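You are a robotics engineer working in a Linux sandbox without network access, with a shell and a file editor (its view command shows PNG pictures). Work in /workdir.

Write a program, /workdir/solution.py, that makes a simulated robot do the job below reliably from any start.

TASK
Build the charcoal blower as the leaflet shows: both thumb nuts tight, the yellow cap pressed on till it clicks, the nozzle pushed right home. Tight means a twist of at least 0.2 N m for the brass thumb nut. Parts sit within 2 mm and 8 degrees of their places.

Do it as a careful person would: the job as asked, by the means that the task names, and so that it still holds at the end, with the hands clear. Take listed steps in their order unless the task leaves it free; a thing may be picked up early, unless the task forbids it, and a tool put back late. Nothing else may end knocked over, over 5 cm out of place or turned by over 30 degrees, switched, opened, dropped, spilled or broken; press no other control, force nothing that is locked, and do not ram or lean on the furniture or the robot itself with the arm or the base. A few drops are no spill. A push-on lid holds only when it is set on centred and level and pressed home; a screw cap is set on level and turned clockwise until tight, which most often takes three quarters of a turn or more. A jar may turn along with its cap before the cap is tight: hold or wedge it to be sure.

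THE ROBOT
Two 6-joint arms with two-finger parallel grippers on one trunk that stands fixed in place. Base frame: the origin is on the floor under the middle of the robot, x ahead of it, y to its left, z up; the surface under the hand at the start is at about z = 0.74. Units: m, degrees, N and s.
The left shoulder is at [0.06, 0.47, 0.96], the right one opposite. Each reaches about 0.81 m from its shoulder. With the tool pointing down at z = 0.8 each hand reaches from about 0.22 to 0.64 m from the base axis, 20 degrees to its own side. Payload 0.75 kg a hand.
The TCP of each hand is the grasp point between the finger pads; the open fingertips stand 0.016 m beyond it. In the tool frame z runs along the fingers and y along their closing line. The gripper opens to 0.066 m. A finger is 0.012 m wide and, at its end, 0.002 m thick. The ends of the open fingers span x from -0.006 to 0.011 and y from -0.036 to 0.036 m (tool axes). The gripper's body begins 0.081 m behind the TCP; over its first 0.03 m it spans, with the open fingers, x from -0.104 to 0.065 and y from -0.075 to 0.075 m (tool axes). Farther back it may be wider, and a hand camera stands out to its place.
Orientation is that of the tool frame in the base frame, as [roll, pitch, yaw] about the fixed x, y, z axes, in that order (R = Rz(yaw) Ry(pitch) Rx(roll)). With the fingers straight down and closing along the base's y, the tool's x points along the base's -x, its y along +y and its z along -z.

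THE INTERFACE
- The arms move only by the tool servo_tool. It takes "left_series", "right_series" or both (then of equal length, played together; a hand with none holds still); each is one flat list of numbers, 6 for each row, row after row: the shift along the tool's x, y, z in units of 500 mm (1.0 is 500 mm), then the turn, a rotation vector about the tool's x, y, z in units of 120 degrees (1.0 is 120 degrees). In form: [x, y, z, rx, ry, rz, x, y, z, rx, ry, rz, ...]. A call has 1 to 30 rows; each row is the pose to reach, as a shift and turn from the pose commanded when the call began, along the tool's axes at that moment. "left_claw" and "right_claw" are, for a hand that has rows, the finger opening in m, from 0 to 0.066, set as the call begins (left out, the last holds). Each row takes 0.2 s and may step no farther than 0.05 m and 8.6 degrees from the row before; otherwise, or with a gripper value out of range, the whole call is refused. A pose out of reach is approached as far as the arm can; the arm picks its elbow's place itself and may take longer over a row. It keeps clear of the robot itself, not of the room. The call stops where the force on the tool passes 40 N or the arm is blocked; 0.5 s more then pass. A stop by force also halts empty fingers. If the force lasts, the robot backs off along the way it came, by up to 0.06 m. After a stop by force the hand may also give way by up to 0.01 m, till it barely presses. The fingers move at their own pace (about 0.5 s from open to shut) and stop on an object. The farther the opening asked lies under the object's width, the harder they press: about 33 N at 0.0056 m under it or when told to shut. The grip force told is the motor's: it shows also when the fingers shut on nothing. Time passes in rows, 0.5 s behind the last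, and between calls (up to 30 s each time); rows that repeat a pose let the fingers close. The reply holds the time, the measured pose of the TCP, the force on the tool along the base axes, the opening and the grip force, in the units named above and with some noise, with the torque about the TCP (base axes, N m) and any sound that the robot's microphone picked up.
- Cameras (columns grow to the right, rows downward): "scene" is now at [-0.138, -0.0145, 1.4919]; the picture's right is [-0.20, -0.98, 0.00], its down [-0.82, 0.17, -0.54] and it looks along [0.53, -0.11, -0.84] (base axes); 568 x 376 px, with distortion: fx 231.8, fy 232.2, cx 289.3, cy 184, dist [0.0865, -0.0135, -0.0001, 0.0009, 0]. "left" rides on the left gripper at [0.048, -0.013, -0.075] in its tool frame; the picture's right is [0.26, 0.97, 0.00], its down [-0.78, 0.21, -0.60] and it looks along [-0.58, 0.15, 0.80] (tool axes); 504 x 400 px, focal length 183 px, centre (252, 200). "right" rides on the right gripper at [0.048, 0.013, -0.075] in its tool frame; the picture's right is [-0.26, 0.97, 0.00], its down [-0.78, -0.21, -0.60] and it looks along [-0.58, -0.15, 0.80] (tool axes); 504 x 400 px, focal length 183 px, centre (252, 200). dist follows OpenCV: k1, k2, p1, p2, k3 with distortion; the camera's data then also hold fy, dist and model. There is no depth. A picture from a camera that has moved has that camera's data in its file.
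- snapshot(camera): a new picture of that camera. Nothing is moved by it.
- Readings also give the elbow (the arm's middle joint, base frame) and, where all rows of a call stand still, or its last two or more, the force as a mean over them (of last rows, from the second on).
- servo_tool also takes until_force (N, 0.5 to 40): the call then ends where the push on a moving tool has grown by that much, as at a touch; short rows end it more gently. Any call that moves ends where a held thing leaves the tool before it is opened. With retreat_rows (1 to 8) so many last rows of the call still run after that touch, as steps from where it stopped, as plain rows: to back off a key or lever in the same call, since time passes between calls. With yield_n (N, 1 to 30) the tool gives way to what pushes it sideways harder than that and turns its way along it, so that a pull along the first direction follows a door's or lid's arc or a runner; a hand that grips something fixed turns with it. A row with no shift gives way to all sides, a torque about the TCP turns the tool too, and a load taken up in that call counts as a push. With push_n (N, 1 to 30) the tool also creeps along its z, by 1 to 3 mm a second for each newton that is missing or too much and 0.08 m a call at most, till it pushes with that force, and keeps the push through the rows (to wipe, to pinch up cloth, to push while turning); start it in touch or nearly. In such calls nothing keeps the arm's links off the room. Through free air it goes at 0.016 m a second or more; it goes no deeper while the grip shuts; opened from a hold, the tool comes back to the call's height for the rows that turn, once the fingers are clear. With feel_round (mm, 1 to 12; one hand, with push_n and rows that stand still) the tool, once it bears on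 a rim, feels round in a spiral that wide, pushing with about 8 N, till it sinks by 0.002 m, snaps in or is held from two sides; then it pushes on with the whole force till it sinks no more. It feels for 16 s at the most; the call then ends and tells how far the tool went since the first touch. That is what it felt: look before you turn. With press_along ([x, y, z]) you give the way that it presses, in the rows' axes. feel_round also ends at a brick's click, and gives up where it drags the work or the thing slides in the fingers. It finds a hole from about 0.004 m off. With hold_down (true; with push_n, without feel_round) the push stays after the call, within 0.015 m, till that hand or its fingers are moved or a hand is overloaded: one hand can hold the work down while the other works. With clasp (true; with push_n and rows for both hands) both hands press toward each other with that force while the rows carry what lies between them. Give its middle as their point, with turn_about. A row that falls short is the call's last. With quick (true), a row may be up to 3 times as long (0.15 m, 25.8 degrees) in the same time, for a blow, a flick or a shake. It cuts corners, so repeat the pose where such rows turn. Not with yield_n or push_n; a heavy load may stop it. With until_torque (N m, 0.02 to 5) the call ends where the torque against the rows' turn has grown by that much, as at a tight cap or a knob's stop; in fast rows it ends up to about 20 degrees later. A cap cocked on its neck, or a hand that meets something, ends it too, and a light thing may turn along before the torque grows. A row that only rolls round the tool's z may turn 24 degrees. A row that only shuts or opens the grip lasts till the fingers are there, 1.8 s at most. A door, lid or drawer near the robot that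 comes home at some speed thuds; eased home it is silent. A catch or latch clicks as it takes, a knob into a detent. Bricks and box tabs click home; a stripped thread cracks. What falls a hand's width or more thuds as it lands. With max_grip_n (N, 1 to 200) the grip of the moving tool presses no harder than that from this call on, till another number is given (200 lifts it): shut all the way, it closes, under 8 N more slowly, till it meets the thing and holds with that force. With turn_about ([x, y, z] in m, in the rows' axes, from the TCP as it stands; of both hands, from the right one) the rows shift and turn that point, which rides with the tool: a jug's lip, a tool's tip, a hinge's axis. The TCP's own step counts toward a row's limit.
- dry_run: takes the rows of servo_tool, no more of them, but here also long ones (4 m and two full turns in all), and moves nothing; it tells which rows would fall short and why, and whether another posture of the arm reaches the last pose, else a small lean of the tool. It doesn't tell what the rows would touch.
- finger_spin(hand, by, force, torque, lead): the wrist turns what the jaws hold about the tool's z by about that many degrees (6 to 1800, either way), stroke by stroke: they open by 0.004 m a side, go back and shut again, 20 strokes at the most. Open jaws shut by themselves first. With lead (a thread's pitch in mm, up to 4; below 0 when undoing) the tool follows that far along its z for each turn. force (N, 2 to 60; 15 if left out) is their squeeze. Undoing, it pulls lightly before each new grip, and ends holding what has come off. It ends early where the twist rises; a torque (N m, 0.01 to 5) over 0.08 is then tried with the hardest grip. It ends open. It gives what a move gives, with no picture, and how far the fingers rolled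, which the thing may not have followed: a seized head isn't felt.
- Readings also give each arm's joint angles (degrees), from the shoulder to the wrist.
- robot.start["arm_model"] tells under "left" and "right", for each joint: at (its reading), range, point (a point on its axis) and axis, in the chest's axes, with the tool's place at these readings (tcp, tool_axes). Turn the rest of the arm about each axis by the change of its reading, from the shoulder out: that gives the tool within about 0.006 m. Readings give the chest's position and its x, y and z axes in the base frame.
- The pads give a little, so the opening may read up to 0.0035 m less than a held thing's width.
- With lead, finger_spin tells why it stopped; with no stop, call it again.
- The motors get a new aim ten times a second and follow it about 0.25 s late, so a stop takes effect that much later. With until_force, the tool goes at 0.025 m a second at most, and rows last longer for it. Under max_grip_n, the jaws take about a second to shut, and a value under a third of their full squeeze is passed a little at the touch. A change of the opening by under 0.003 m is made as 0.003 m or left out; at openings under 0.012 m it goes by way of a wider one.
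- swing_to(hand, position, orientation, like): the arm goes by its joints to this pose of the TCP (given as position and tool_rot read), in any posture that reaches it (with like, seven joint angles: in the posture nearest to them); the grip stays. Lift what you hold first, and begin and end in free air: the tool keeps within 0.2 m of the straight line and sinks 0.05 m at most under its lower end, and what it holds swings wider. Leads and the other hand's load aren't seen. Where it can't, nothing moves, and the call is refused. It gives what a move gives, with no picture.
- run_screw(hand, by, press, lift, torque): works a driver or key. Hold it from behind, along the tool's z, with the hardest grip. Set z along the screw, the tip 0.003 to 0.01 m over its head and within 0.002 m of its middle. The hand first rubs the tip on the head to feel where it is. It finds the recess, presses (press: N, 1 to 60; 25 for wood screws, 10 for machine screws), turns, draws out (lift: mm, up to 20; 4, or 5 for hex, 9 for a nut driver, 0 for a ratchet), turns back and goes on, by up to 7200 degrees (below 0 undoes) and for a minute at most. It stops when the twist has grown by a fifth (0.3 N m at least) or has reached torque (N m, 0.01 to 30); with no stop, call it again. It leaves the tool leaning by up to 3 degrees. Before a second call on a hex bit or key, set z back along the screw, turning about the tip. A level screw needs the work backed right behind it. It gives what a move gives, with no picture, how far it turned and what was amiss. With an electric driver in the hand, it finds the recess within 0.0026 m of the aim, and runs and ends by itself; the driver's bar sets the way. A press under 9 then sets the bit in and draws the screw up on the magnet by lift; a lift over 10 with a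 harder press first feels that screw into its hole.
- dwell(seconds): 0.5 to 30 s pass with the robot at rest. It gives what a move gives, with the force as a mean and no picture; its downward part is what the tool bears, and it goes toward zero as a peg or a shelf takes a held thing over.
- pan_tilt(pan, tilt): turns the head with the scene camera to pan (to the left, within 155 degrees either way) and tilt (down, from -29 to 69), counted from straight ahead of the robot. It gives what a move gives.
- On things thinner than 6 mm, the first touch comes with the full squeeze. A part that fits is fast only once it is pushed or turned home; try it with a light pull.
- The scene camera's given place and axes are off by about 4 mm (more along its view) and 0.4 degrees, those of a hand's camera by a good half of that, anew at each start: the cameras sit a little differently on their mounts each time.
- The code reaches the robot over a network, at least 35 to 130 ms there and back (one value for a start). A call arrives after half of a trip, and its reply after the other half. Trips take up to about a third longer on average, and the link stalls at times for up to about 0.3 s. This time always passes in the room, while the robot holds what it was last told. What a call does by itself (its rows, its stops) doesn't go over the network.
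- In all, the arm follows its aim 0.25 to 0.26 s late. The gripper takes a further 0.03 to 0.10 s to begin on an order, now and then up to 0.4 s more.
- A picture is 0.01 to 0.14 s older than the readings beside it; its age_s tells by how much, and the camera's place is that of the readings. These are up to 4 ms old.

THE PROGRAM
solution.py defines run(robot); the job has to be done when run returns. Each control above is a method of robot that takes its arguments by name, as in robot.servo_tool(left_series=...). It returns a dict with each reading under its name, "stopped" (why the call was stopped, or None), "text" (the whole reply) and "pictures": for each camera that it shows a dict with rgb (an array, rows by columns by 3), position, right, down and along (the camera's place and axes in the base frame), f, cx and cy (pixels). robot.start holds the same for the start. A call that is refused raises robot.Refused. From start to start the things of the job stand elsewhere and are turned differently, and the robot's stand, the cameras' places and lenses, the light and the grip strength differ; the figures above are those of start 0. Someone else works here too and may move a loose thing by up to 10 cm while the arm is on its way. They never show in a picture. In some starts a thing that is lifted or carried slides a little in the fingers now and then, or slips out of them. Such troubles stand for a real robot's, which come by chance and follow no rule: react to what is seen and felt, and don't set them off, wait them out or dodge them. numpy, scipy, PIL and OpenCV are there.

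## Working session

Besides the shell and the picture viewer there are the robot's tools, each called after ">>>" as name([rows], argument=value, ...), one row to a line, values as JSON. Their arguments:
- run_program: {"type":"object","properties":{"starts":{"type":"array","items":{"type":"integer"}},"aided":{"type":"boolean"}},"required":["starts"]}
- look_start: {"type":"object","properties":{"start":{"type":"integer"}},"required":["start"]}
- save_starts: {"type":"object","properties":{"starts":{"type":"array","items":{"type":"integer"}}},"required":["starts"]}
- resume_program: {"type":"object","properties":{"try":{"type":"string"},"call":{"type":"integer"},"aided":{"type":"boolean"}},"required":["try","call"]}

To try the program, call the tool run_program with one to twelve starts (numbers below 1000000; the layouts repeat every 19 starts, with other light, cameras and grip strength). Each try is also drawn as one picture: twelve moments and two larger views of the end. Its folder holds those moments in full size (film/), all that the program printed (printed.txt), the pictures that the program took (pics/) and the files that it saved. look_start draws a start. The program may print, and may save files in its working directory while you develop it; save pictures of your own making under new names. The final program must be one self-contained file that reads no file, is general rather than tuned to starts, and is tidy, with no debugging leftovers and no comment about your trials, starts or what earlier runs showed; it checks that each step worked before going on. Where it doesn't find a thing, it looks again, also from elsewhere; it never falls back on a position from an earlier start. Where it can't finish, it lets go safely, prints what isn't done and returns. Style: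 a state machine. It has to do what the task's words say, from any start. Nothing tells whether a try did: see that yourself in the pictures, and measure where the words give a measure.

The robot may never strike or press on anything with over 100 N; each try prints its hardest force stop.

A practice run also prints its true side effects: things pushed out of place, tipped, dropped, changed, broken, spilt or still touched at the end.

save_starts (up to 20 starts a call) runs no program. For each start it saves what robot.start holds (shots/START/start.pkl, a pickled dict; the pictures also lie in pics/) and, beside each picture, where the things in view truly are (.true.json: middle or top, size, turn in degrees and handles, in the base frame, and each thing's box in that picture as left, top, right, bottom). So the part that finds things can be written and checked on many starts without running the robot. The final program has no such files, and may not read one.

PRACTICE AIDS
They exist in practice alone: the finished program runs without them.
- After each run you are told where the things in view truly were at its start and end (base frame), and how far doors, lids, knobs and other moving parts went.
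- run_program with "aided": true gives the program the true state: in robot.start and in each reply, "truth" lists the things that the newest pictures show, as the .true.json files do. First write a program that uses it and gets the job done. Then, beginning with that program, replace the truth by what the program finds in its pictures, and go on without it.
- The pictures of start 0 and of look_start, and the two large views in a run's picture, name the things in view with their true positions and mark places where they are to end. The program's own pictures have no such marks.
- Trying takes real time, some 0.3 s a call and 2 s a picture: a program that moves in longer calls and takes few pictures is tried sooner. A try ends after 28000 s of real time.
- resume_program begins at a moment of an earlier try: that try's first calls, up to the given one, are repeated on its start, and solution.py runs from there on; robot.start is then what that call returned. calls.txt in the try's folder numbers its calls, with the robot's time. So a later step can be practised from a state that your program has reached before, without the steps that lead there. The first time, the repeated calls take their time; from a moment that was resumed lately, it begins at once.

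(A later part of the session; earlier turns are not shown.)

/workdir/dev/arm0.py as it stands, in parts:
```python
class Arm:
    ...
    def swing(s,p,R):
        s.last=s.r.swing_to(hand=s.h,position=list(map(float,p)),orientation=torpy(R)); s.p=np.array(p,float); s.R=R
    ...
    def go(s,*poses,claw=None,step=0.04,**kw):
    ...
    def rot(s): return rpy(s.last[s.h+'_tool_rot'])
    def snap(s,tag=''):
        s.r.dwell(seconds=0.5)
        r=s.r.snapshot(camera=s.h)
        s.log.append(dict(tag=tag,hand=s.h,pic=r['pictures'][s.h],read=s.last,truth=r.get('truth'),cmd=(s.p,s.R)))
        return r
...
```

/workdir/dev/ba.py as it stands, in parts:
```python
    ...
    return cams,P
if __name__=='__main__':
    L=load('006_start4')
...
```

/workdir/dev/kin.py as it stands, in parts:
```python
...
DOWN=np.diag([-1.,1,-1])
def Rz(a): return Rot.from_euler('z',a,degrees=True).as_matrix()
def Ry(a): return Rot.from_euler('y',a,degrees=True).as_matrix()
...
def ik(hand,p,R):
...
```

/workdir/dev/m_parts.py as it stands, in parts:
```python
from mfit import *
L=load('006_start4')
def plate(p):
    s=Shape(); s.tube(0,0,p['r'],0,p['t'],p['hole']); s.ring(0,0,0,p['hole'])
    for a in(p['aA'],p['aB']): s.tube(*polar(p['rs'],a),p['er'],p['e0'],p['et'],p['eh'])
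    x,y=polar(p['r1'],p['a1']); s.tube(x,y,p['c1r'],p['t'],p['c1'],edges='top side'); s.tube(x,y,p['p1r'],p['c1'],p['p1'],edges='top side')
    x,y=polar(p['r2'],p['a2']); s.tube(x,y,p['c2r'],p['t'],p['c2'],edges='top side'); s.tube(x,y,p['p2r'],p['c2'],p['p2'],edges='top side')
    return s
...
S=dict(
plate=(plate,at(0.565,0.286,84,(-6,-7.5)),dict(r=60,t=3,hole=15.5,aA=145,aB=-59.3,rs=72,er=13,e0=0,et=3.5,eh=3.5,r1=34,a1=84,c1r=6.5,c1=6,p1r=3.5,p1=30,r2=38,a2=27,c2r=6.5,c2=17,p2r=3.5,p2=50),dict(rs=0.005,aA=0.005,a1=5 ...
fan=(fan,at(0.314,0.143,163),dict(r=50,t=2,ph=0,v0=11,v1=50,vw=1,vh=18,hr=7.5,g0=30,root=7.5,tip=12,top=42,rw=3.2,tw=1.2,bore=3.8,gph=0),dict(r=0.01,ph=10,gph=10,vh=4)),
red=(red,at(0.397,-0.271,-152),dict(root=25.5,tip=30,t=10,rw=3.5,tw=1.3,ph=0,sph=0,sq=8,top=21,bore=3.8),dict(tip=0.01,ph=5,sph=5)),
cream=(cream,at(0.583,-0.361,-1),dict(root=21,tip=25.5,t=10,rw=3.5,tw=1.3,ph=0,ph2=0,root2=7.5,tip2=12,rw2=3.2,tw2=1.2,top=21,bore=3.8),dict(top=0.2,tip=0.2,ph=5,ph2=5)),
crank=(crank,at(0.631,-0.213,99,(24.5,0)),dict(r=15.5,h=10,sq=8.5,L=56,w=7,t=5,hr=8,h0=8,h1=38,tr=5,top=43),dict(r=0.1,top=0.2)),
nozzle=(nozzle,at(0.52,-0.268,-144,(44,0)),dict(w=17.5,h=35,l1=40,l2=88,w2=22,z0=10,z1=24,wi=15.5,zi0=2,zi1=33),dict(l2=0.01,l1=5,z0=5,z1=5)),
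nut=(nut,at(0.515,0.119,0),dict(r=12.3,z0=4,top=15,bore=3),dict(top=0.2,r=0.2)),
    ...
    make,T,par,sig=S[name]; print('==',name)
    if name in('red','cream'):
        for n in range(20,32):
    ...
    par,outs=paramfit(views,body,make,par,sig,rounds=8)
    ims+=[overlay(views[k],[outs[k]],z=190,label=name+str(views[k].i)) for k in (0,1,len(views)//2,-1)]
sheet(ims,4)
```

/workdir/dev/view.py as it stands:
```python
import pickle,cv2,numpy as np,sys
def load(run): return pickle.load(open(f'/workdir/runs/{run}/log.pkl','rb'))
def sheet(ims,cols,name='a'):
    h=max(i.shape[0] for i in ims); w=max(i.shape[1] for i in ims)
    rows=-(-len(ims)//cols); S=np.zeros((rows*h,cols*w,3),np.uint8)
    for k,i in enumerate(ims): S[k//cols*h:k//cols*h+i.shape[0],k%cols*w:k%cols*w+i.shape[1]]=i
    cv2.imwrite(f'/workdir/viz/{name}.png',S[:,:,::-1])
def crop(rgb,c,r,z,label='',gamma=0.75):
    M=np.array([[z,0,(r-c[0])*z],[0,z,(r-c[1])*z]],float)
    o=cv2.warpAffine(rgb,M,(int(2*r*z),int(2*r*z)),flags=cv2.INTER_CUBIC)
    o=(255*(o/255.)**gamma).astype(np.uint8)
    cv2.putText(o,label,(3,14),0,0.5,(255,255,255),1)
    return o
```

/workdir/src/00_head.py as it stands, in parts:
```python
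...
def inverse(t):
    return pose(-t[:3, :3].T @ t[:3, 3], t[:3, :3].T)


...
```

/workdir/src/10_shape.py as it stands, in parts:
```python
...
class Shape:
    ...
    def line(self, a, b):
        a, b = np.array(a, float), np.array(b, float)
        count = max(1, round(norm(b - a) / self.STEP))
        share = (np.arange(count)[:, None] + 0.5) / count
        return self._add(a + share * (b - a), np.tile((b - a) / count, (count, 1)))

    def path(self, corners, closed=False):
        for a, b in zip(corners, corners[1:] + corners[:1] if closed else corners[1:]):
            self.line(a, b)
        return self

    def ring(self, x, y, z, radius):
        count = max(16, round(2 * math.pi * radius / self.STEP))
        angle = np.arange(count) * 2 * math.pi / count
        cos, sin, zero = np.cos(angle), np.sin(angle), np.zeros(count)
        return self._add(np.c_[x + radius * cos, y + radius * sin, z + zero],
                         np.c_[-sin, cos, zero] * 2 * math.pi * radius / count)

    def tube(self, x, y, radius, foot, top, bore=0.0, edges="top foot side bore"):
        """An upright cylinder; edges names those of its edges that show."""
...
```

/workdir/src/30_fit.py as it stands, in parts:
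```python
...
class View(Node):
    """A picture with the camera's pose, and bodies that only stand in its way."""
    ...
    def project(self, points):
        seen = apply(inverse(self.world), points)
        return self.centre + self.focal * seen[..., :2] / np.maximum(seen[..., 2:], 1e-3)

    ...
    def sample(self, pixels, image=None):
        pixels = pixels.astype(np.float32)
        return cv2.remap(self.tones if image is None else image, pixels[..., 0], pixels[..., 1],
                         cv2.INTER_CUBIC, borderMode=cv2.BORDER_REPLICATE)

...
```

View /workdir/viz/a.png

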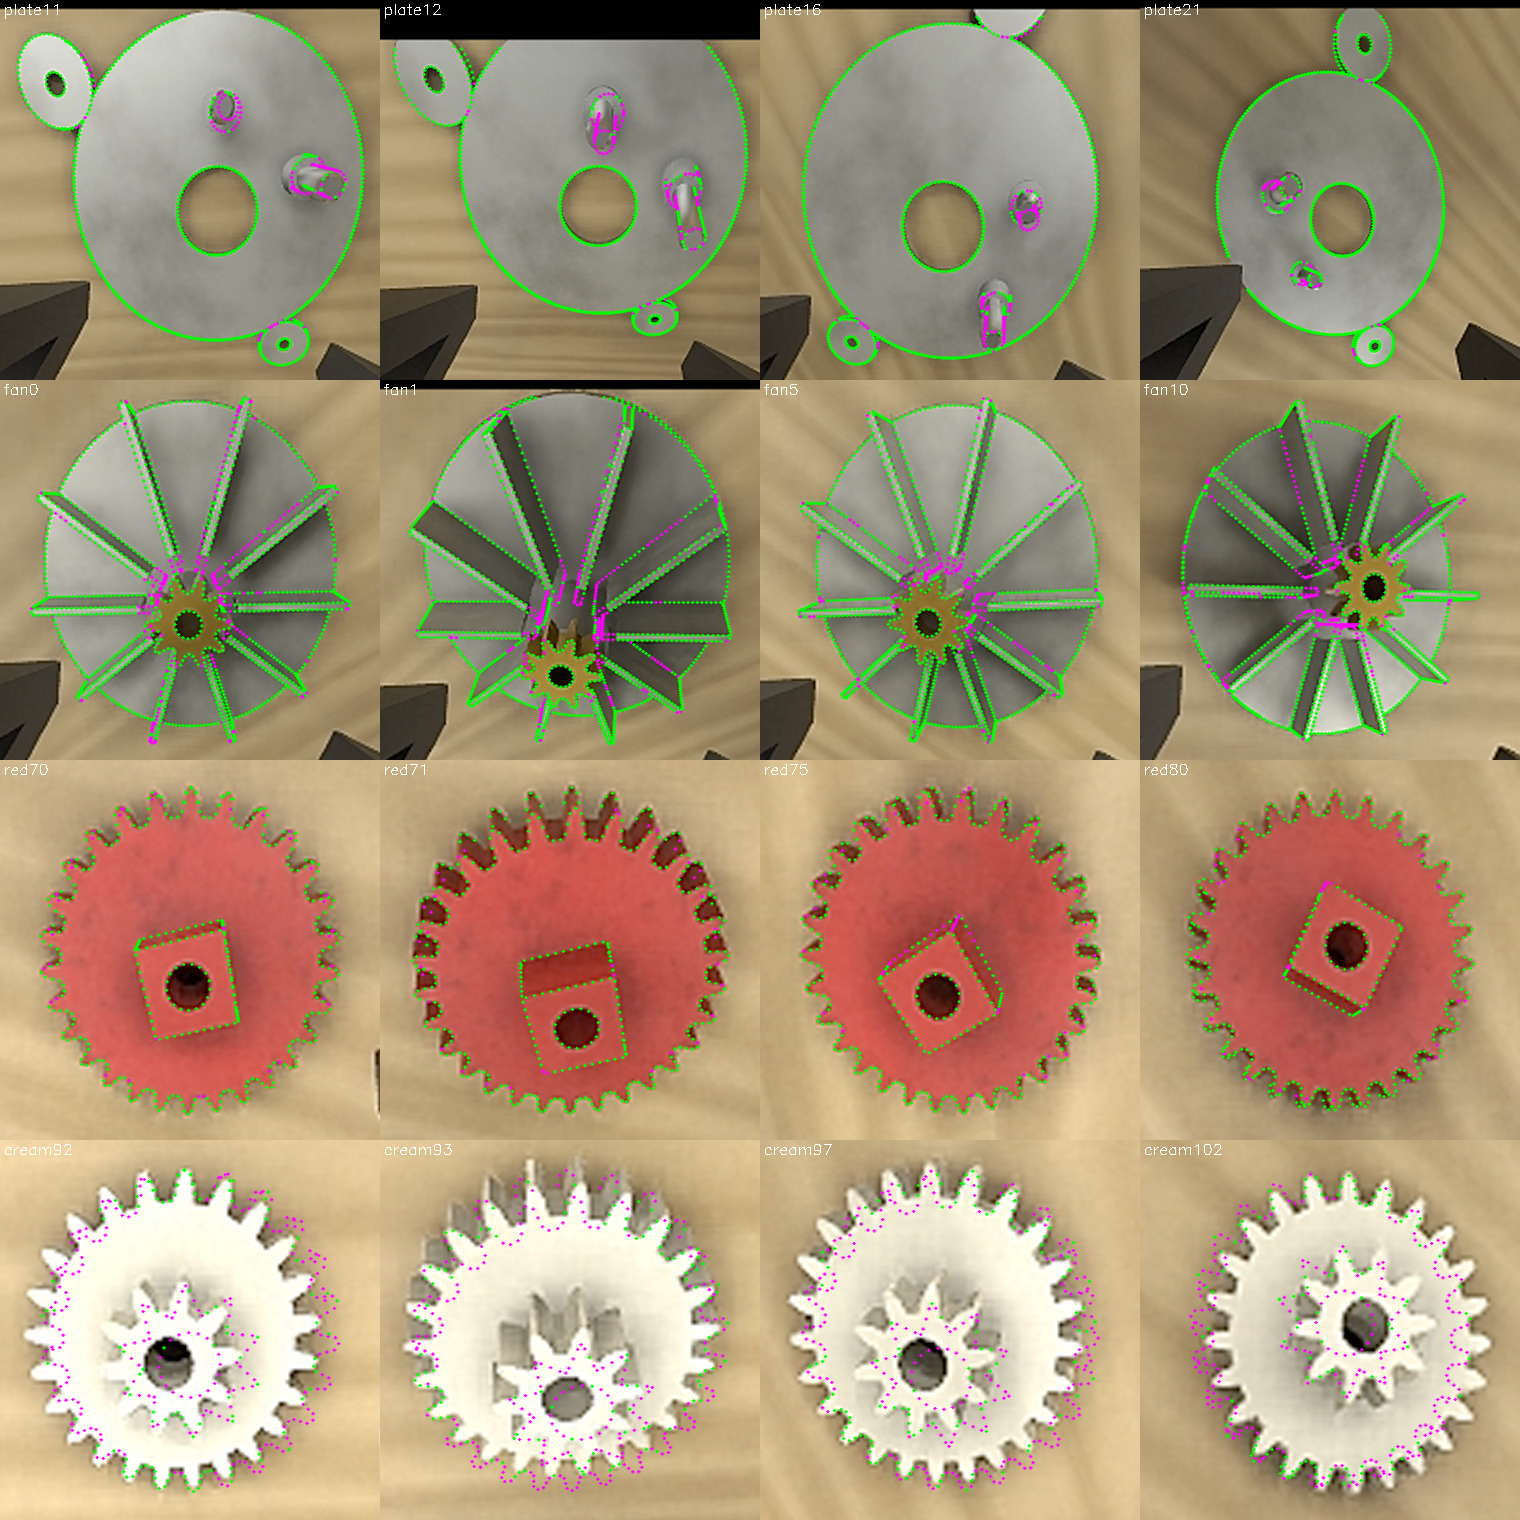

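```bash
cd /workdir/dev; python3 - <<'EOF'
t=open('m_parts.py').read()
t=t.replace("s.tube(0,0,p['r'],0,p['t'],p['hole']); s.ring(0,0,0,p['hole'])","s.tube(0,0,p['r'],0,p['t'],p['hole'],edges='top bore')").replace("p['er'],p['e0'],p['et'],p['eh'])","p['er'],0,p['et'],p['eh'],edges='top bore')").replace("hole=15.5","hole=17").replace("r1=34,a1=84,c1r=6.5,c1=6,p1r=3.5,p1=30,r2=38,a2=27,c2r=6.5,c2=17","r1=34.3,a1=85,c1r=6,c1=6,p1r=3.5,p1=31,r2=36,a2=20,c2r=6,c2=18").replace("dict(rs=0.005,aA=0.005,a1=5","dict(t=0.001,rs=0.005,aA=0.005,a1=5")
t=t.replace("dict(root=21,tip=25.5,t=10,rw=3.5,tw=1.3,ph=0,ph2=0","dict(root=21.5,tip=25.8,t=9,rw=3.5,tw=1.3,ph=7.5,ph2=0").replace("if name in('red','cream'):","if 0:")
open('m_parts.py','w').write(t)
EOF
python3 m_parts.py plate cream crank nozzle | awk 'NR%5==1||NR%5==4||NR%5==0'; cp ../viz/a.png ../viz/b.png;  python3 m_parts.py nut cap bush | awk 'NR%5==1||NR%5==4||NR%5==0'
```

```text
== plate
r=59.96(0.04), t=3.00(0.00), hole=16.98(0.02), aA=145.00(0.00), aB=-59.09(0.08), rs=72.00(0.00), er=12.82(0.02), e0=0.00(2.00), et=3.46(0.10), eh=3.26(0.03), r1=34.53(0.07), a1=86.22(0.13), c1r=5.60(0.07), c1=5.49(0.30), p1r=3.62(0.06), p1=30.14(0.32), r2=35.74(0.07), a2=22.46(0.17), c2r=4.42(0.08), c2=17.87(0.29), p2r=3.43(0.04), p2=48.78(0.19)
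support [0.86 0.8  0.77 0.79 0.86 0.84 0.83 0.88 0.89 0.82 0.9 ] rms 0.342
== cream
root=21.69(0.13), tip=25.86(0.15), t=8.79(0.09), rw=3.47(0.06), tw=1.49(0.05), ph=7.86(0.57), ph2=4.70(0.57), root2=7.71(0.08), tip2=11.64(0.08), rw2=1.39(0.10), tw2=6.19(0.11), top=20.82(0.13), bore=4.03(0.04)
support [0.79 0.79 0.82 0.81 0.8  0.82 0.78 0.8  0.83 0.8  0.82] rms 0.361
== crank
r=15.89(0.07), h=8.90(0.11), sq=8.31(0.05), L=55.16(0.26), w=7.90(0.05), t=4.75(0.09), hr=9.04(0.06), h0=8.00(2.00), h1=38.00(2.00), tr=6.50(0.06), top=42.45(0.17)
support [0.84 0.82 0.87 0.86 0.84 0.86 0.83 0.79 0.88 0.85] rms 0.409
== nozzle
w=17.48(0.03), h=35.94(0.37), l1=46.65(0.18), l2=88.00(0.01), w2=22.11(0.06), z0=12.56(0.43), z1=26.27(0.43), wi=15.50(2.00), zi0=2.00(2.00), zi1=33.00(2.00)
support [0.79 0.74 0.64 0.73 0.67 0.8  0.78 0.75 0.7  0.73 0.78] rms 0.349
== nut
r=12.90(0.15), z0=5.74(0.26), top=15.03(0.20), bore=3.29(0.05)
support [0.81 0.84 0.84 0.85 0.87 0.82 0.86 0.85 0.84 0.86 0.84] rms 0.35
== cap
r=11.00(0.01), z1=14.00(2.00), r2=11.23(0.08), top=12.83(0.25)
support [0.84 0.8  0.86 0.83 0.86 0.81 0.85 0.85 0.82 0.87 0.86] rms 0.3
== bush
r=8.00(0.01), top=8.95(0.17), bore=3.73(0.06)
support [0.87 0.87 0.86 0.85 0.83 0.87 0.82 0.79 0.87 0.84] rms 0.364
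```

View /workdir/viz/b.png

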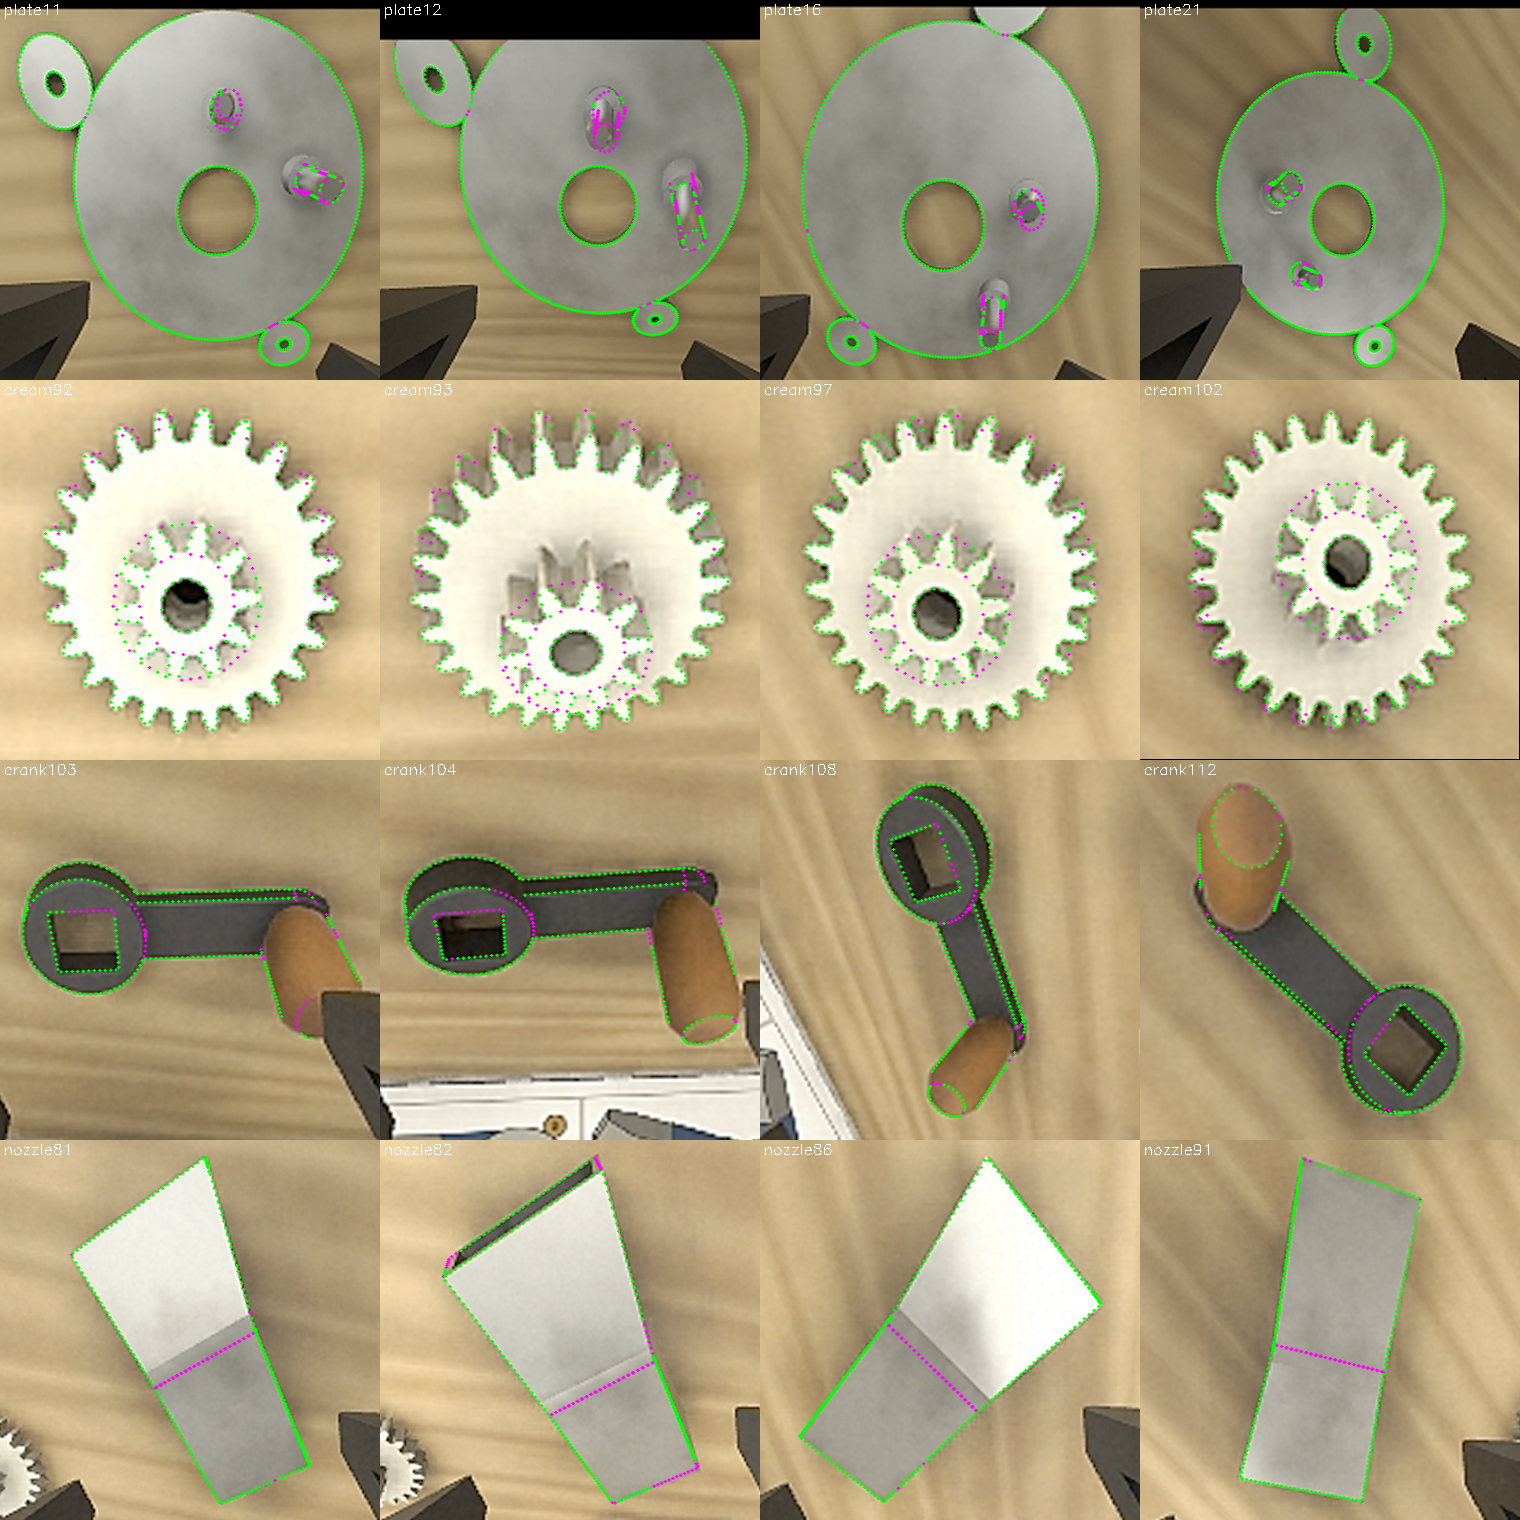

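```bash
cd /workdir/dev; python3 - <<'EOF'
t=open('m_parts.py').read()
t=t.replace("ph=7.5,ph2=0","ph=7.5,ph2=18").replace("l1=40,l2=88,w2=22,z0=10,z1=24","l1=52,l2=88,w2=22,z0=11,z1=25").replace("dict(l2=0.01,l1=5","dict(h=0.2,l2=0.01,l1=5")
t=t.replace("    ims+=[overlay","    pickle.dump([(v.i,inverse(body.world)@v.world) for v in views],open(f'cams_{name}.pkl','wb'))\n    ims+=[overlay")
open('m_parts.py','w').write(t)
EOF
python3 m_parts.py plate cream nozzle cap nut | awk 'NR%5==1||NR%5==4' | sed -n 3,6p
cat > rect.py <<'EOF'
from mfit import *
L=load('006_start4')
def rect(name,cx,cy,z,half=10,n=240):
    g=np.linspace(-half,half,n); X,Y=np.meshgrid(cx+g,cy-g); P=np.stack([X,Y,0*X+z],-1)*MM; acc=[]
    for i,T in pickle.load(open(f'cams_{name}.pkl','rb')):
        v=View(L[i]['pic'],T,None); acc.append(v.sample(v.project(P),v.rgb.astype(np.float32)))
    m=np.median(acc,0); m=(m-m.min())/(m.max()-m.min())*255; m=np.ascontiguousarray(m.astype(np.uint8))
    for k in range(-half,half+1):
        q=int((k+half)/2/half*(n-1)); l=12 if k%5==0 else 5
        cv2.line(m,(q,n-l),(q,n),(255,0,0)); cv2.line(m,(0,q),(l,q),(255,0,0))
    cv2.circle(m,(n//2,n//2),2,(0,255,0),-1)
    cv2.putText(m,f'{cx},{cy} z{z}',(15,14),0,0.5,(255,255,0),1); return m
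if __name__=='__main__':
    sheet([rect('plate',2,34,z) for z in(3,5,7,28,30,32)]+[rect('plate',33,14,z) for z in(3,16,18,48,49,50)],6)
EOF
python3 rect.py
```

```text
== cream
root=21.69(0.13), tip=25.86(0.15), t=8.79(0.09), rw=3.47(0.05), tw=1.49(0.05), ph=7.86(0.57), ph2=22.70(0.57), root2=7.60(0.07), tip2=11.74(0.09), rw2=3.40(0.09), tw2=1.50(0.08), top=20.82(0.13), bore=4.03(0.04)
== nozzle
w=17.54(0.02), h=35.23(0.17), l1=51.77(0.08), l2=88.00(0.01), w2=22.18(0.05), z0=11.68(0.27), z1=25.51(0.25), wi=15.50(2.00), zi0=2.00(2.00), zi1=33.00(2.00)
```

View /workdir/viz/a.png

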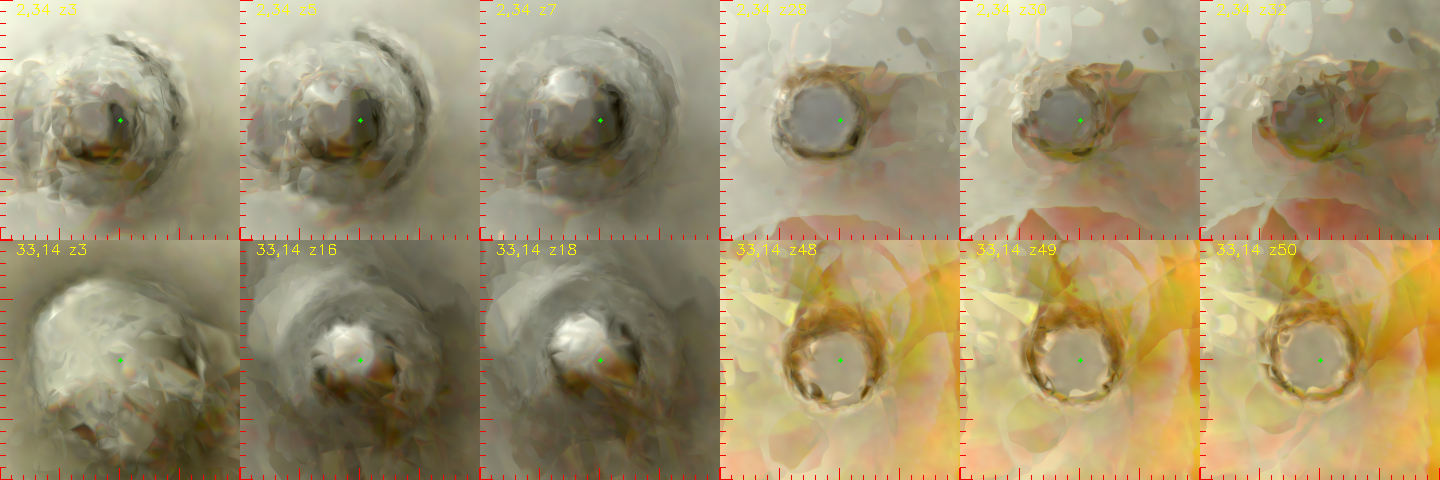

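```bash
cd /workdir/dev; python3 - <<'EOF'
t=open('m_parts.py').read()
t=t.replace("r1=34.3,a1=85,c1r=6,c1=6,p1r=3.5,p1=31,r2=36,a2=20,c2r=6,c2=18,p2r=3.5,p2=50","r1=34.3,a1=89.4,c1r=6.3,c1=5.5,p1r=3.7,p1=27.5,r2=35.5,a2=23.2,c2r=6.3,c2=17,p2r=3.7,p2=49.5,t1=2.9,t2=2.9")
t=t.replace("s.tube(x,y,p['p1r'],p['c1'],p['p1'],edges='top side')","s.tube(x,y,p['p1r'],p['c1'],p['p1']-1,edges='side').ring(x,y,p['p1'],p['t1'])").replace("s.tube(x,y,p['p2r'],p['c2'],p['p2'],edges='top side')","s.tube(x,y,p['p2r'],p['c2'],p['p2']-1,edges='side').ring(x,y,p['p2'],p['t2'])")
open('m_parts.py','w').write(t)
EOF
python3 m_parts.py plate | tail -2
cd /workdir; cat dev/kin.py dev/arm0.py > solution.py; cat >> solution.py <<'EOF'
def run(robot):
    A={h:Arm(robot,h) for h in('left','right')}
    out=open('out.txt','w')
    home={'left':[0.3,0.4,1.0],'right':[0.3,-0.4,1.0]}
    for h in A: A[h].swing(home[h],DOWN)
    for h,y in(('left',0.22),('right',-0.35)):
        a=A[h]; a.go(([0.45,y,1.2],Ry(-60)@DOWN))
        for g in (0.066,0.055,0.044,0.033,0.022,0.011,0.0):
            a.go((a.p,a.R),(a.p,a.R),claw=g); a.snap(f'finger_{g}')
        a.go((home[h],DOWN),claw=0.066)
    a=A['right']
    def rep(t):
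        q=ik('right',a.p,a.R); qm=np.array(a.last['right_joint angles'])
        print(t,'err',((a.pos-a.p)*1000).round(1),Rot.from_matrix(a.rot@a.R.T).as_rotvec(degrees=True).round(1),'dq',(ik('right',a.pos,a.rot)-q).round(2)[[0,1,3,4,5,6]],'F',a.last['right_ft_force'],a.last['clock'],file=out)
    p0=np.array([0.42,-0.12,0.85]); R=Rz(44)@DOWN
    a.go((p0+[0,0,0.05],R),(p0,R)); rep('arrive')
    for t in(0.5,1,2,4): a.last=robot.dwell(seconds=t); rep('dwell')
    u=Rz(44)
    for name,ax in(('rad',u[:,0]),('tan',u[:,1]),('z',u[:,2])):
        for d in [1,2,3,4,6,8,6,4,3,2,1,0,-2,-4,0]:
            a.go((p0+ax*d*1e-3,R)); rep(f'{name} {d} meas {((a.pos-p0)@u*1000).round(1)}')
    pin=np.array([0.581,-0.018,0.78]); R=Rz(41)@Ry(-38)@DOWN; d=Rz(41)[:,0]
    p=pin+d*0.02+[0,0,-0.002]+Rz(41)[:,1]*0.0
    a.go((pin-d*0.03+[0,0,0.07],R),claw=0.0); a.snap('above')
    a.go((pin-d*0.03+[0,0,0.0],R),step=0.01,until_force=10); rep('in'); a.snap('in')
    for k in range(5):
        a.go((a.p-d*0.02,R),step=0.005); rep('drag'); r=a.snap('drag'); print([t for t in r['truth'] if 'case' in t['name']],file=out)
    a.go((a.p+d*0.01,R),(a.p+[0,0,0.1],R))
    for l in A['left'].log+A['right'].log: l['read']={k:v for k,v in l['read'].items() if k!='pictures'}
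    pickle.dump(A['left'].log+A['right'].log,open('log.pkl','wb'))
EOF
```

```text
r=59.95(0.03), t=3.00(0.00), hole=16.98(0.02), aA=145.00(0.00), aB=-59.15(0.07), rs=72.00(0.00), er=12.83(0.02), e0=0.00(2.00), et=3.40(0.09), eh=3.26(0.03), r1=34.12(0.06), a1=89.80(0.10), c1r=6.91(0.05), c1=6.04(0.19), p1r=3.94(0.06), p1=27.67(0.17), r2=35.48(0.06), a2=23.37(0.15), c2r=6.98(0.05), c2=18.15(0.19), p2r=3.98(0.04), p2=49.62(0.18), t1=3.06(0.05), t2=2.96(0.05)
support [0.87 0.87 0.86 0.86 0.91 0.87 0.88 0.88 0.91 0.89 0.9 ] rms 0.262
```

>>> run_program(starts=[4], aided=true)

```text
start 4: the program ran to its end; ended at 115 s after 120 calls; force stops 0; side effects: none; picture: runs/007_start4/film.png
truly, at the start (base frame, m): bronze bush middle [0.46, -0.002, 0.745], turned -36.0 degrees; fan wheel middle [0.314, 0.143, 0.761], turned 163.0 degrees; blower side plate middle [0.565, 0.286, 0.765], turned -6.0 degrees; cream double gear middle [0.583, -0.361, 0.75], turned -1.0 degrees; red crank gear middle [0.397, -0.271, 0.75], turned -152.0 degrees; blower crank middle [0.631, -0.213, 0.761], turned 99.0 degrees; blower nozzle middle [0.52, -0.268, 0.757], turned -144.0 degrees; brass thumb nut middle [0.515, 0.119, 0.747], turned -80.0 degrees; brass thumb nut middle [0.342, -0.075, 0.747], turned -32.0 degrees; yellow crank cap middle [0.462, -0.055, 0.747], turned 88.0 degrees; blue blower case middle [0.587, -0.045, 0.77], turned -90.0 degrees
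truly, at the end (base frame, m): fan wheel middle [0.314, 0.143, 0.761], turned 163.0 degrees; blower side plate middle [0.565, 0.286, 0.765], turned -6.0 degrees; cream double gear middle [0.583, -0.361, 0.75], turned -1.0 degrees; red crank gear middle [0.397, -0.271, 0.75], turned -152.0 degrees; blower crank middle [0.631, -0.213, 0.761], turned 99.0 degrees; blower nozzle middle [0.52, -0.268, 0.757], turned -144.0 degrees; brass thumb nut middle [0.515, 0.119, 0.747], turned -80.0 degrees; brass thumb nut middle [0.342, -0.075, 0.747], turned -32.0 degrees; yellow crank cap middle [0.451, -0.057, 0.747], turned 79.0 degrees; blue blower case middle [0.533, -0.085, 0.77], turned -80.0 degrees; blue faucet lever middle [0.478, 0.502, 0.746], turned -140.0 degrees; blower leaflet middle [0.828, -0.084, 0.873], turned -91.0 degrees; blue gland nut middle [0.46, 0.59, 0.748], turned -90.0 degrees; brass spindle middle [0.57, 0.51, 0.766], turned -90.0 degrees; black seat ring middle [0.55, 0.58, 0.745], turned -90.0 degrees
```

```bash
cd /workdir; cut -c1-200 runs/007_start4/out.txt | sed 's/  */ /g'; python3 - <<'EOF'
import sys; sys.path.insert(0,'dev')
from view import *
L=load('007_start4')
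ims=[(255*(l['pic']['rgb']/255)**0.6).astype(np.uint8) for l in L if l['tag'] in('finger_0.066','finger_0.022','finger_0.0')]
print([(l['tag'],l['read'][l['hand']+'_finger_gap']) for l in L if 'finger' in l['tag']])
sheet(ims,3)
EOF
```

```text
arrive err [ 0.4 -2. -1.6] [-0.6 0.6 -0.5] dq [-0.2 0.45 -0.48 0.01 0.83 0.3 ] F [0.9, 0.7, 2.0] 47.4
dwell err [ 0.3 -2. -2.5] [-0.6 0.6 -0.4] dq [-0.19 0.51 -0.41 0.01 0.7 0.21] F [1.4, -0.3, 0.7] 48.5
dwell err [ 0.2 -2.1 -2.8] [-0.6 0.6 -0.4] dq [-0.19 0.51 -0.34 0.01 0.63 0.21] F [0.6, 0.6, 1.7] 50.1
dwell err [-0.1 -2.5 -3.4] [-0.6 0.6 -0.4] dq [-0.2 0.53 -0.25 0.01 0.62 0.2 ] F [-0.4, -0.2, 1.4] 52.6
dwell err [-0.3 -2.7 -4.3] [-0.7 0.7 -0.3] dq [-0.2 0.61 -0.22 0.01 0.61 0.1 ] F [-0.2, 0.0, 1.0] 57.2
rad 1 meas [-2.2 -1.7 -4.5] err [-1.1 -3.5 -4.5] [-0.7 0.7 -0.3] dq [-0.2 0.41 0.19 0.01 0.4 0.1 ] F [-1.4, -0.3, 0.9] 58.0
rad 2 meas [-2.6 -1.7 -6.4] err [-2.1 -4.4 -6.4] [-0.8 0.9 -0.3] dq [-0.19 0.45 0.53 0.01 0.23 0.1 ] F [-1.6, -2.1, 1.2] 58.8
rad 3 meas [-2.6 -1.7 -6.6] err [-2.9 -5.1 -6.6] [-0.8 0.9 -0.3] dq [-0.19 0.27 0.89 0.01 0.04 0.11] F [-3.3, -2.5, 1.1] 59.6
rad 4 meas [-2.8 -1.7 -8. ] err [-3.7 -6. -8. ] [-1. 1. -0.3] dq [-0.2 0.29 1.15 0.01 -0.03 0.1 ] F [-4.1, -3.7, 1.5] 60.4
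rad 6 meas [-0. -1.6 -8.5] err [-3.2 -5.4 -8.5] [-1. 1.1 -0.3] dq [-0.19 0.53 0.8 0.01 0.17 0.11] F [-4.3, -4.1, 0.4] 61.2
rad 8 meas [ 1.4 -1.6 -8.5] err [-3.7 -5.8 -8.5] [-1. 1.1 -0.3] dq [-0.18 0.41 1.01 0.01 0.08 0.11] F [-5.2, -5.5, 0.2] 61.9
rad 6 meas [ 1.8 -1.6 -8.5] err [-1.9 -4.1 -8.5] [-1. 1. -0.3] dq [-0.18 0.82 0.27 0.01 0.31 0.11] F [0.2, 0.4, 0.5] 62.8
rad 4 meas [ 1.4 -1.5 -9.9] err [-0.9 -2.9 -9.9] [-1. 1. -0.3] dq [-0.17 1.24 -0.21 0.01 0.37 0.13] F [2.7, 2.1, 0.3] 63.5
rad 3 meas [ -0.4 -1.4 -11.9] err [ -1.5 -3.4 -11.9] [-1.1 1.2 -0.3] dq [-0.16 1.39 -0.07 0.01 0.28 0.13] F [3.6, 3.6, 0.2] 64.3
rad 2 meas [ -2. -1.4 -13.8] err [ -1.9 -3.8 -13.8] [-1.2 1.3 -0.3] dq [-0.16 1.57 0.01 0.01 0.22 0.13] F [3.9, 3.8, 0.4] 65.1
rad 1 meas [ -3.2 -1.5 -15.4] err [ -2. -4. -15.4] [-1.4 1.4 -0.3] dq [-0.17 1.8 -0.08 0.01 0.27 0.12] F [3.9, 4.4, -1.0] 65.9
rad 0 meas [ -4.1 -1.4 -16.3] err [ -2. -3.9 -16.3] [-1.5 1.5 -0.3] dq [-0.17 1.97 -0.18 0.01 0.31 0.13] F [4.6, 4.7, -1.5] 66.7
rad -2 meas [ -6.9 -1.5 -17.1] err [ -2.5 -4.5 -17.1] [-1.5 1.6 -0.3] dq [-0.18 1.97 0.01 0.01 0.23 0.11] F [4.9, 4.3, -0.9] 67.5
rad -4 meas [ -8.6 -1.4 -17.8] err [ -2.3 -4.2 -17.8] [-1.5 1.6 -0.3] dq [-0.17 2.09 -0.05 0.01 0.17 0.13] F [4.8, 5.0, -1.8] 68.3
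rad 0 meas [ -9.1 -1.5 -17.1] err [ -5.5 -7.4 -17.1] [-1.7 1.7 -0.3] dq [-0.18 1.31 1.21 0.01 -0.12 0.12] F [-2.7, -1.7, -1.9] 69.1
tan 1 meas [ -8.1 -1.3 -15.7] err [ -4.2 -7.3 -15.7] [-1.5 1.6 -0.3] dq [-0.27 1.24 1.04 0.01 -0.08 0.02] F [-2.9, -2.5, -0.7] 69.8
tan 2 meas [ -7.9 -1.3 -15.5] err [ -3.4 -7.8 -15.5] [-1.5 1.6 -0.3] dq [-0.38 1.26 0.96 0.01 -0.02 -0.08] F [-2.0, -1.5, -1.4] 70.7
tan 3 meas [ -7.6 -0.8 -15.5] err [ -2.8 -8.1 -15.5] [-1.5 1.6 -0.2] dq [-0.44 1.31 0.87 0.01 0.02 -0.25] F [0.5, -1.2, -0.2] 71.5
tan 4 meas [ -7.9 0.4 -15.1] err [ -3.2 -8.1 -15.1] [-1.5 1.6 -0.1] dq [-0.41 1.22 0.96 0.01 0.03 -0.31] F [-2.0, -2.8, -1.5] 72.3
tan 6 meas [ -7.9 1.9 -15.1] err [ -2.8 -8.4 -15.1] [-1.5 1.6 -0.1] dq [-0.47 1.22 0.95 0.02 0.03 -0.38] F [-1.9, -2.7, -1.7] 73.0
tan 8 meas [ -7.5 4.3 -14.9] err [ -2.8 -7.9 -14.9] [-1.5 1.6 -0. ] dq [-0.42 1.27 0.81 0.03 0.12 -0.43] F [0.2, -1.2, -1.3] 73.8
tan 6 meas [ -7.4 4.4 -14.7] err [ -4.2 -6.3 -14.7] [-1.5 1.6 -0. ] dq [-0.18 1.28 0.76 0.03 0.16 -0.19] F [-1.6, -1.8, -0.3] 74.6
tan 4 meas [ -7.4 4.3 -14.6] err [ -5.5 -4.9 -14.6] [-1.5 1.5 0. ] dq [0.04 1.22 0.84 0.03 0.04 0.03] F [-1.7, -0.6, -2.1] 75.4
tan 3 meas [ -7.2 4.3 -14.5] err [ -6.1 -4.1 -14.5] [-1.5 1.5 0. ] dq [0.15 1.24 0.79 0.03 0.07 0.14] F [-2.0, -1.5, -0.4] 76.2
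tan 2 meas [ -6.9 4.3 -14.4] err [ -6.5 -3.1 -14.4] [-1.4 1.4 0. ] dq [ 0.26 1.23 0.78 0.03 -0.01 0.25] F [-1.7, -1.1, 0.3] 77.0
tan 1 meas [ -6.7 3.6 -14.3] err [ -6.6 -2.8 -14.3] [-1.4 1.4 0. ] dq [0.29 1.25 0.72 0.02 0.03 0.28] F [-1.7, -0.9, 0.1] 77.8
tan 0 meas [ -6.6 2.9 -14.2] err [ -6.8 -2.5 -14.2] [-1.4 1.4 0. ] dq [0.33 1.26 0.69 0.02 0.06 0.33] F [-2.4, -0.8, -0.4] 78.6
tan -2 meas [ -6.5 1.2 -13.6] err [ -6.9 -2.2 -13.6] [-1.4 1.4 0. ] dq [0.37 1.24 0.6 0.01 0.16 0.36] F [-4.1, -3.3, -0.1] 79.4
tan -4 meas [ -6.4 -1.9 -13.2] err [ -6.1 -2.9 -13.2] [-1.4 1.4 0. ] dq [ 0.24 1.21 0.56 -0. 0.22 0.24] F [-2.1, -1.3, -0.8] 80.2
tan 0 meas [ -6.5 -2.1 -13.1] err [ -3.2 -6. -13.1] [-1.4 1.4 0. ] dq [-0.24 1.19 0.58 -0. 0.23 -0.24] F [-3.5, -2.3, -0.7] 80.9
z 1 meas [ -6.8 -2.1 -12.8] err [ -3.4 -6.2 -13.8] [-1.5 1.5 0. ] dq [-0.24 1.26 0.61 -0. 0.24 -0.24] F [-2.4, -3.1, -1.3] 81.7
z 2 meas [ -6.1 -2. -12.2] err [ -3. -5.7 -14.2] [-1.5 1.5 0. ] dq [-0.23 1.41 0.42 -0. 0.28 -0.23] F [-3.0, -2.9, -1.3] 82.5
z 3 meas [ -6.5 -1.9 -12. ] err [ -3.4 -5.9 -15. ] [-1.5 1.6 -0. ] dq [-0.21 1.45 0.5 -0. 0.25 -0.21] F [-0.8, -1.5, -1.2] 83.3
z 4 meas [ -6.5 -1.8 -11.9] err [ -3.4 -5.8 -15.9] [-1.5 1.6 -0. ] dq [-0.21 1.54 0.53 -0. 0.13 -0.21] F [0.1, -1.6, -1.7] 84.1
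z 6 meas [ -7.3 -1.9 -11.9] err [ -3.9 -6.4 -17.9] [-1.7 1.7 -0. ] dq [-0.22 1.68 0.69 -0. 0.03 -0.22] F [-0.3, -2.1, -1.3] 84.8
z 8 meas [ -7.9 -1.8 -11.6] err [ -4.4 -6.8 -19.6] [-1.8 1.9 -0. ] dq [-0.21 1.82 0.79 -0. -0.01 -0.21] F [0.8, -1.1, -1.8] 85.7
z 6 meas [ -7.9 -1.8 -11. ] err [ -4.4 -6.8 -17. ] [-1.8 1.9 -0. ] dq [-0.21 1.62 0.63 -0. 0.36 -0.21] F [0.3, -0.6, -1.6] 86.5
z 4 meas [ -6.4 -1.7 -11. ] err [ -3.4 -5.7 -15. ] [-1.5 1.6 0.1] dq [-0.2 1.47 0.46 -0. 0.27 -0.3 ] F [-0.1, -0.9, -0.6] 87.2
z 3 meas [ -5.9 -1.7 -10.9] err [ -3.1 -5.3 -13.9] [-1.5 1.5 0.1] dq [-0.19 1.41 0.34 -0. 0.35 -0.29] F [-0.9, -1.2, -0.4] 88.0
z 2 meas [ -5.8 -1.7 -10.8] err [ -3. -5.2 -12.8] [-1.5 1.5 0.1] dq [-0.19 1.35 0.22 -0. 0.53 -0.29] F [0.1, 0.3, -0.6] 88.8
z 1 meas [ -4.6 -1.6 -10.6] err [ -2.2 -4.4 -11.6] [-1.3 1.3 0.1] dq [-0.19 1.27 0.12 -0. 0.41 -0.28] F [0.1, 0.0, -0.1] 89.6
z 0 meas [ -3.9 -1.6 -10.6] err [ -1.7 -3.9 -10.6] [-1.1 1.1 0.1] dq [-0.18 1.19 0.05 -0. 0.36 -0.28] F [1.2, 0.1, 0.2] 90.4
z -2 meas [ -2.8 -1.6 -10.8] err [-0.9 -3.1 -8.8] [-0.8 0.9 0.1] dq [-0.18 0.99 0.03 -0. 0.18 -0.28] F [2.9, 1.8, 0.2] 91.2
z -4 meas [ -2.2 -1.6 -11. ] err [-0.5 -2.7 -7. ] [-0.7 0.7 0.1] dq [-0.18 0.82 -0.03 -0. 0.21 -0.28] F [1.7, 0.0, 0.8] 92.1
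z 0 meas [ -3.7 -1.5 -12. ] err [ -1.6 -3.6 -12. ] [-1. 1. 0.1] dq [-0.17 1.23 0.27 -0. -0.1 -0.27] F [0.7, 0.3, 1.0] 92.9
in err [-3.2 1.3 -2.5] [-0.4 0.5 0.2] dq [ 0.28 0.16 -0.07 -0.13 0.51 0.18] F [-1.8, -0.7, 5.7] 99.0
drag err [4.1 4. 0.4] [ 0.6 -0.6 -0. ] dq [ 0.02 0.78 -1.32 0.09 -0.26 0.01] F [11.0, 9.0, 3.2] 101.8
[{'name': 'blue blower case', 'centre': [0.581, -0.049, 0.77], 'size': [0.17, 0.158, 0.06], 'yaw': -87.0, 'tilt': 0, 'foot_top_z': [0.74, 0.8]}]
drag err [7.2 5.3 3.1] [ 0.8 -1. 0. ] dq [-0.07 0.83 -1.8 0.04 -0.33 -0.16] F [12.0, 9.5, 2.9] 104.5
[{'name': 'blue blower case', 'centre': [0.571, -0.055, 0.77], 'size': [0.17, 0.158, 0.06], 'yaw': -84.0, 'tilt': 0, 'foot_top_z': [0.74, 0.8]}]
drag err [7.7 6. 6.1] [ 0.9 -1.5 0.2] dq [-0.03 0.46 -1.57 -0.34 -0.6 -0.07] F [12.3, 10.6, 3.7] 107.2
[{'name': 'blue blower case', 'centre': [0.559, -0.064, 0.77], 'size': [0.17, 0.158, 0.06], 'yaw': -82.0, 'tilt': 0, 'foot_top_z': [0.74, 0.8]}]
drag err [8.7 7.2 7.8] [ 1.2 -1.6 0.2] dq [-0.03 0.36 -1.66 0.18 -0.7 -0.43] F [12.4, 8.0, 5.9] 110.0
[{'name': 'blue blower case', 'centre': [0.547, -0.074, 0.77], 'size': [0.17, 0.158, 0.06], 'yaw': -81.0, 'tilt': 0, 'foot_top_z': [0.74, 0.8]}]
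drag err [9.6 8.1 9.1] [ 1.2 -1.9 0.3] dq [-0.02 0.27 -1.76 0.15 -0.71 -0.62] F [11.7, 10.6, 4.5] 112.8
[{'name': 'blue blower case', 'centre': [0.534, -0.084, 0.77], 'size': [0.17, 0.158, 0.06], 'yaw': -80.0, 'tilt': 0, 'foot_top_z': [0.74, 0.8]}]
[('finger_0.066', 0.0659), ('finger_0.055', 0.055), ('finger_0.044', 0.044), ('finger_0.033', 0.033), ('finger_0.022', 0.022), ('finger_0.011', 0.0111), ('finger_0.0', 0.0), ('finger_0.066', 0.0659), ('finger_0.055', 0.055), ('finger_0.044', 0.044), ('finger_0.033', 0.033), ('finger_0.022', 0.022), ('finger_0.011', 0.0111), ('finger_0.0', 0.0)]
```

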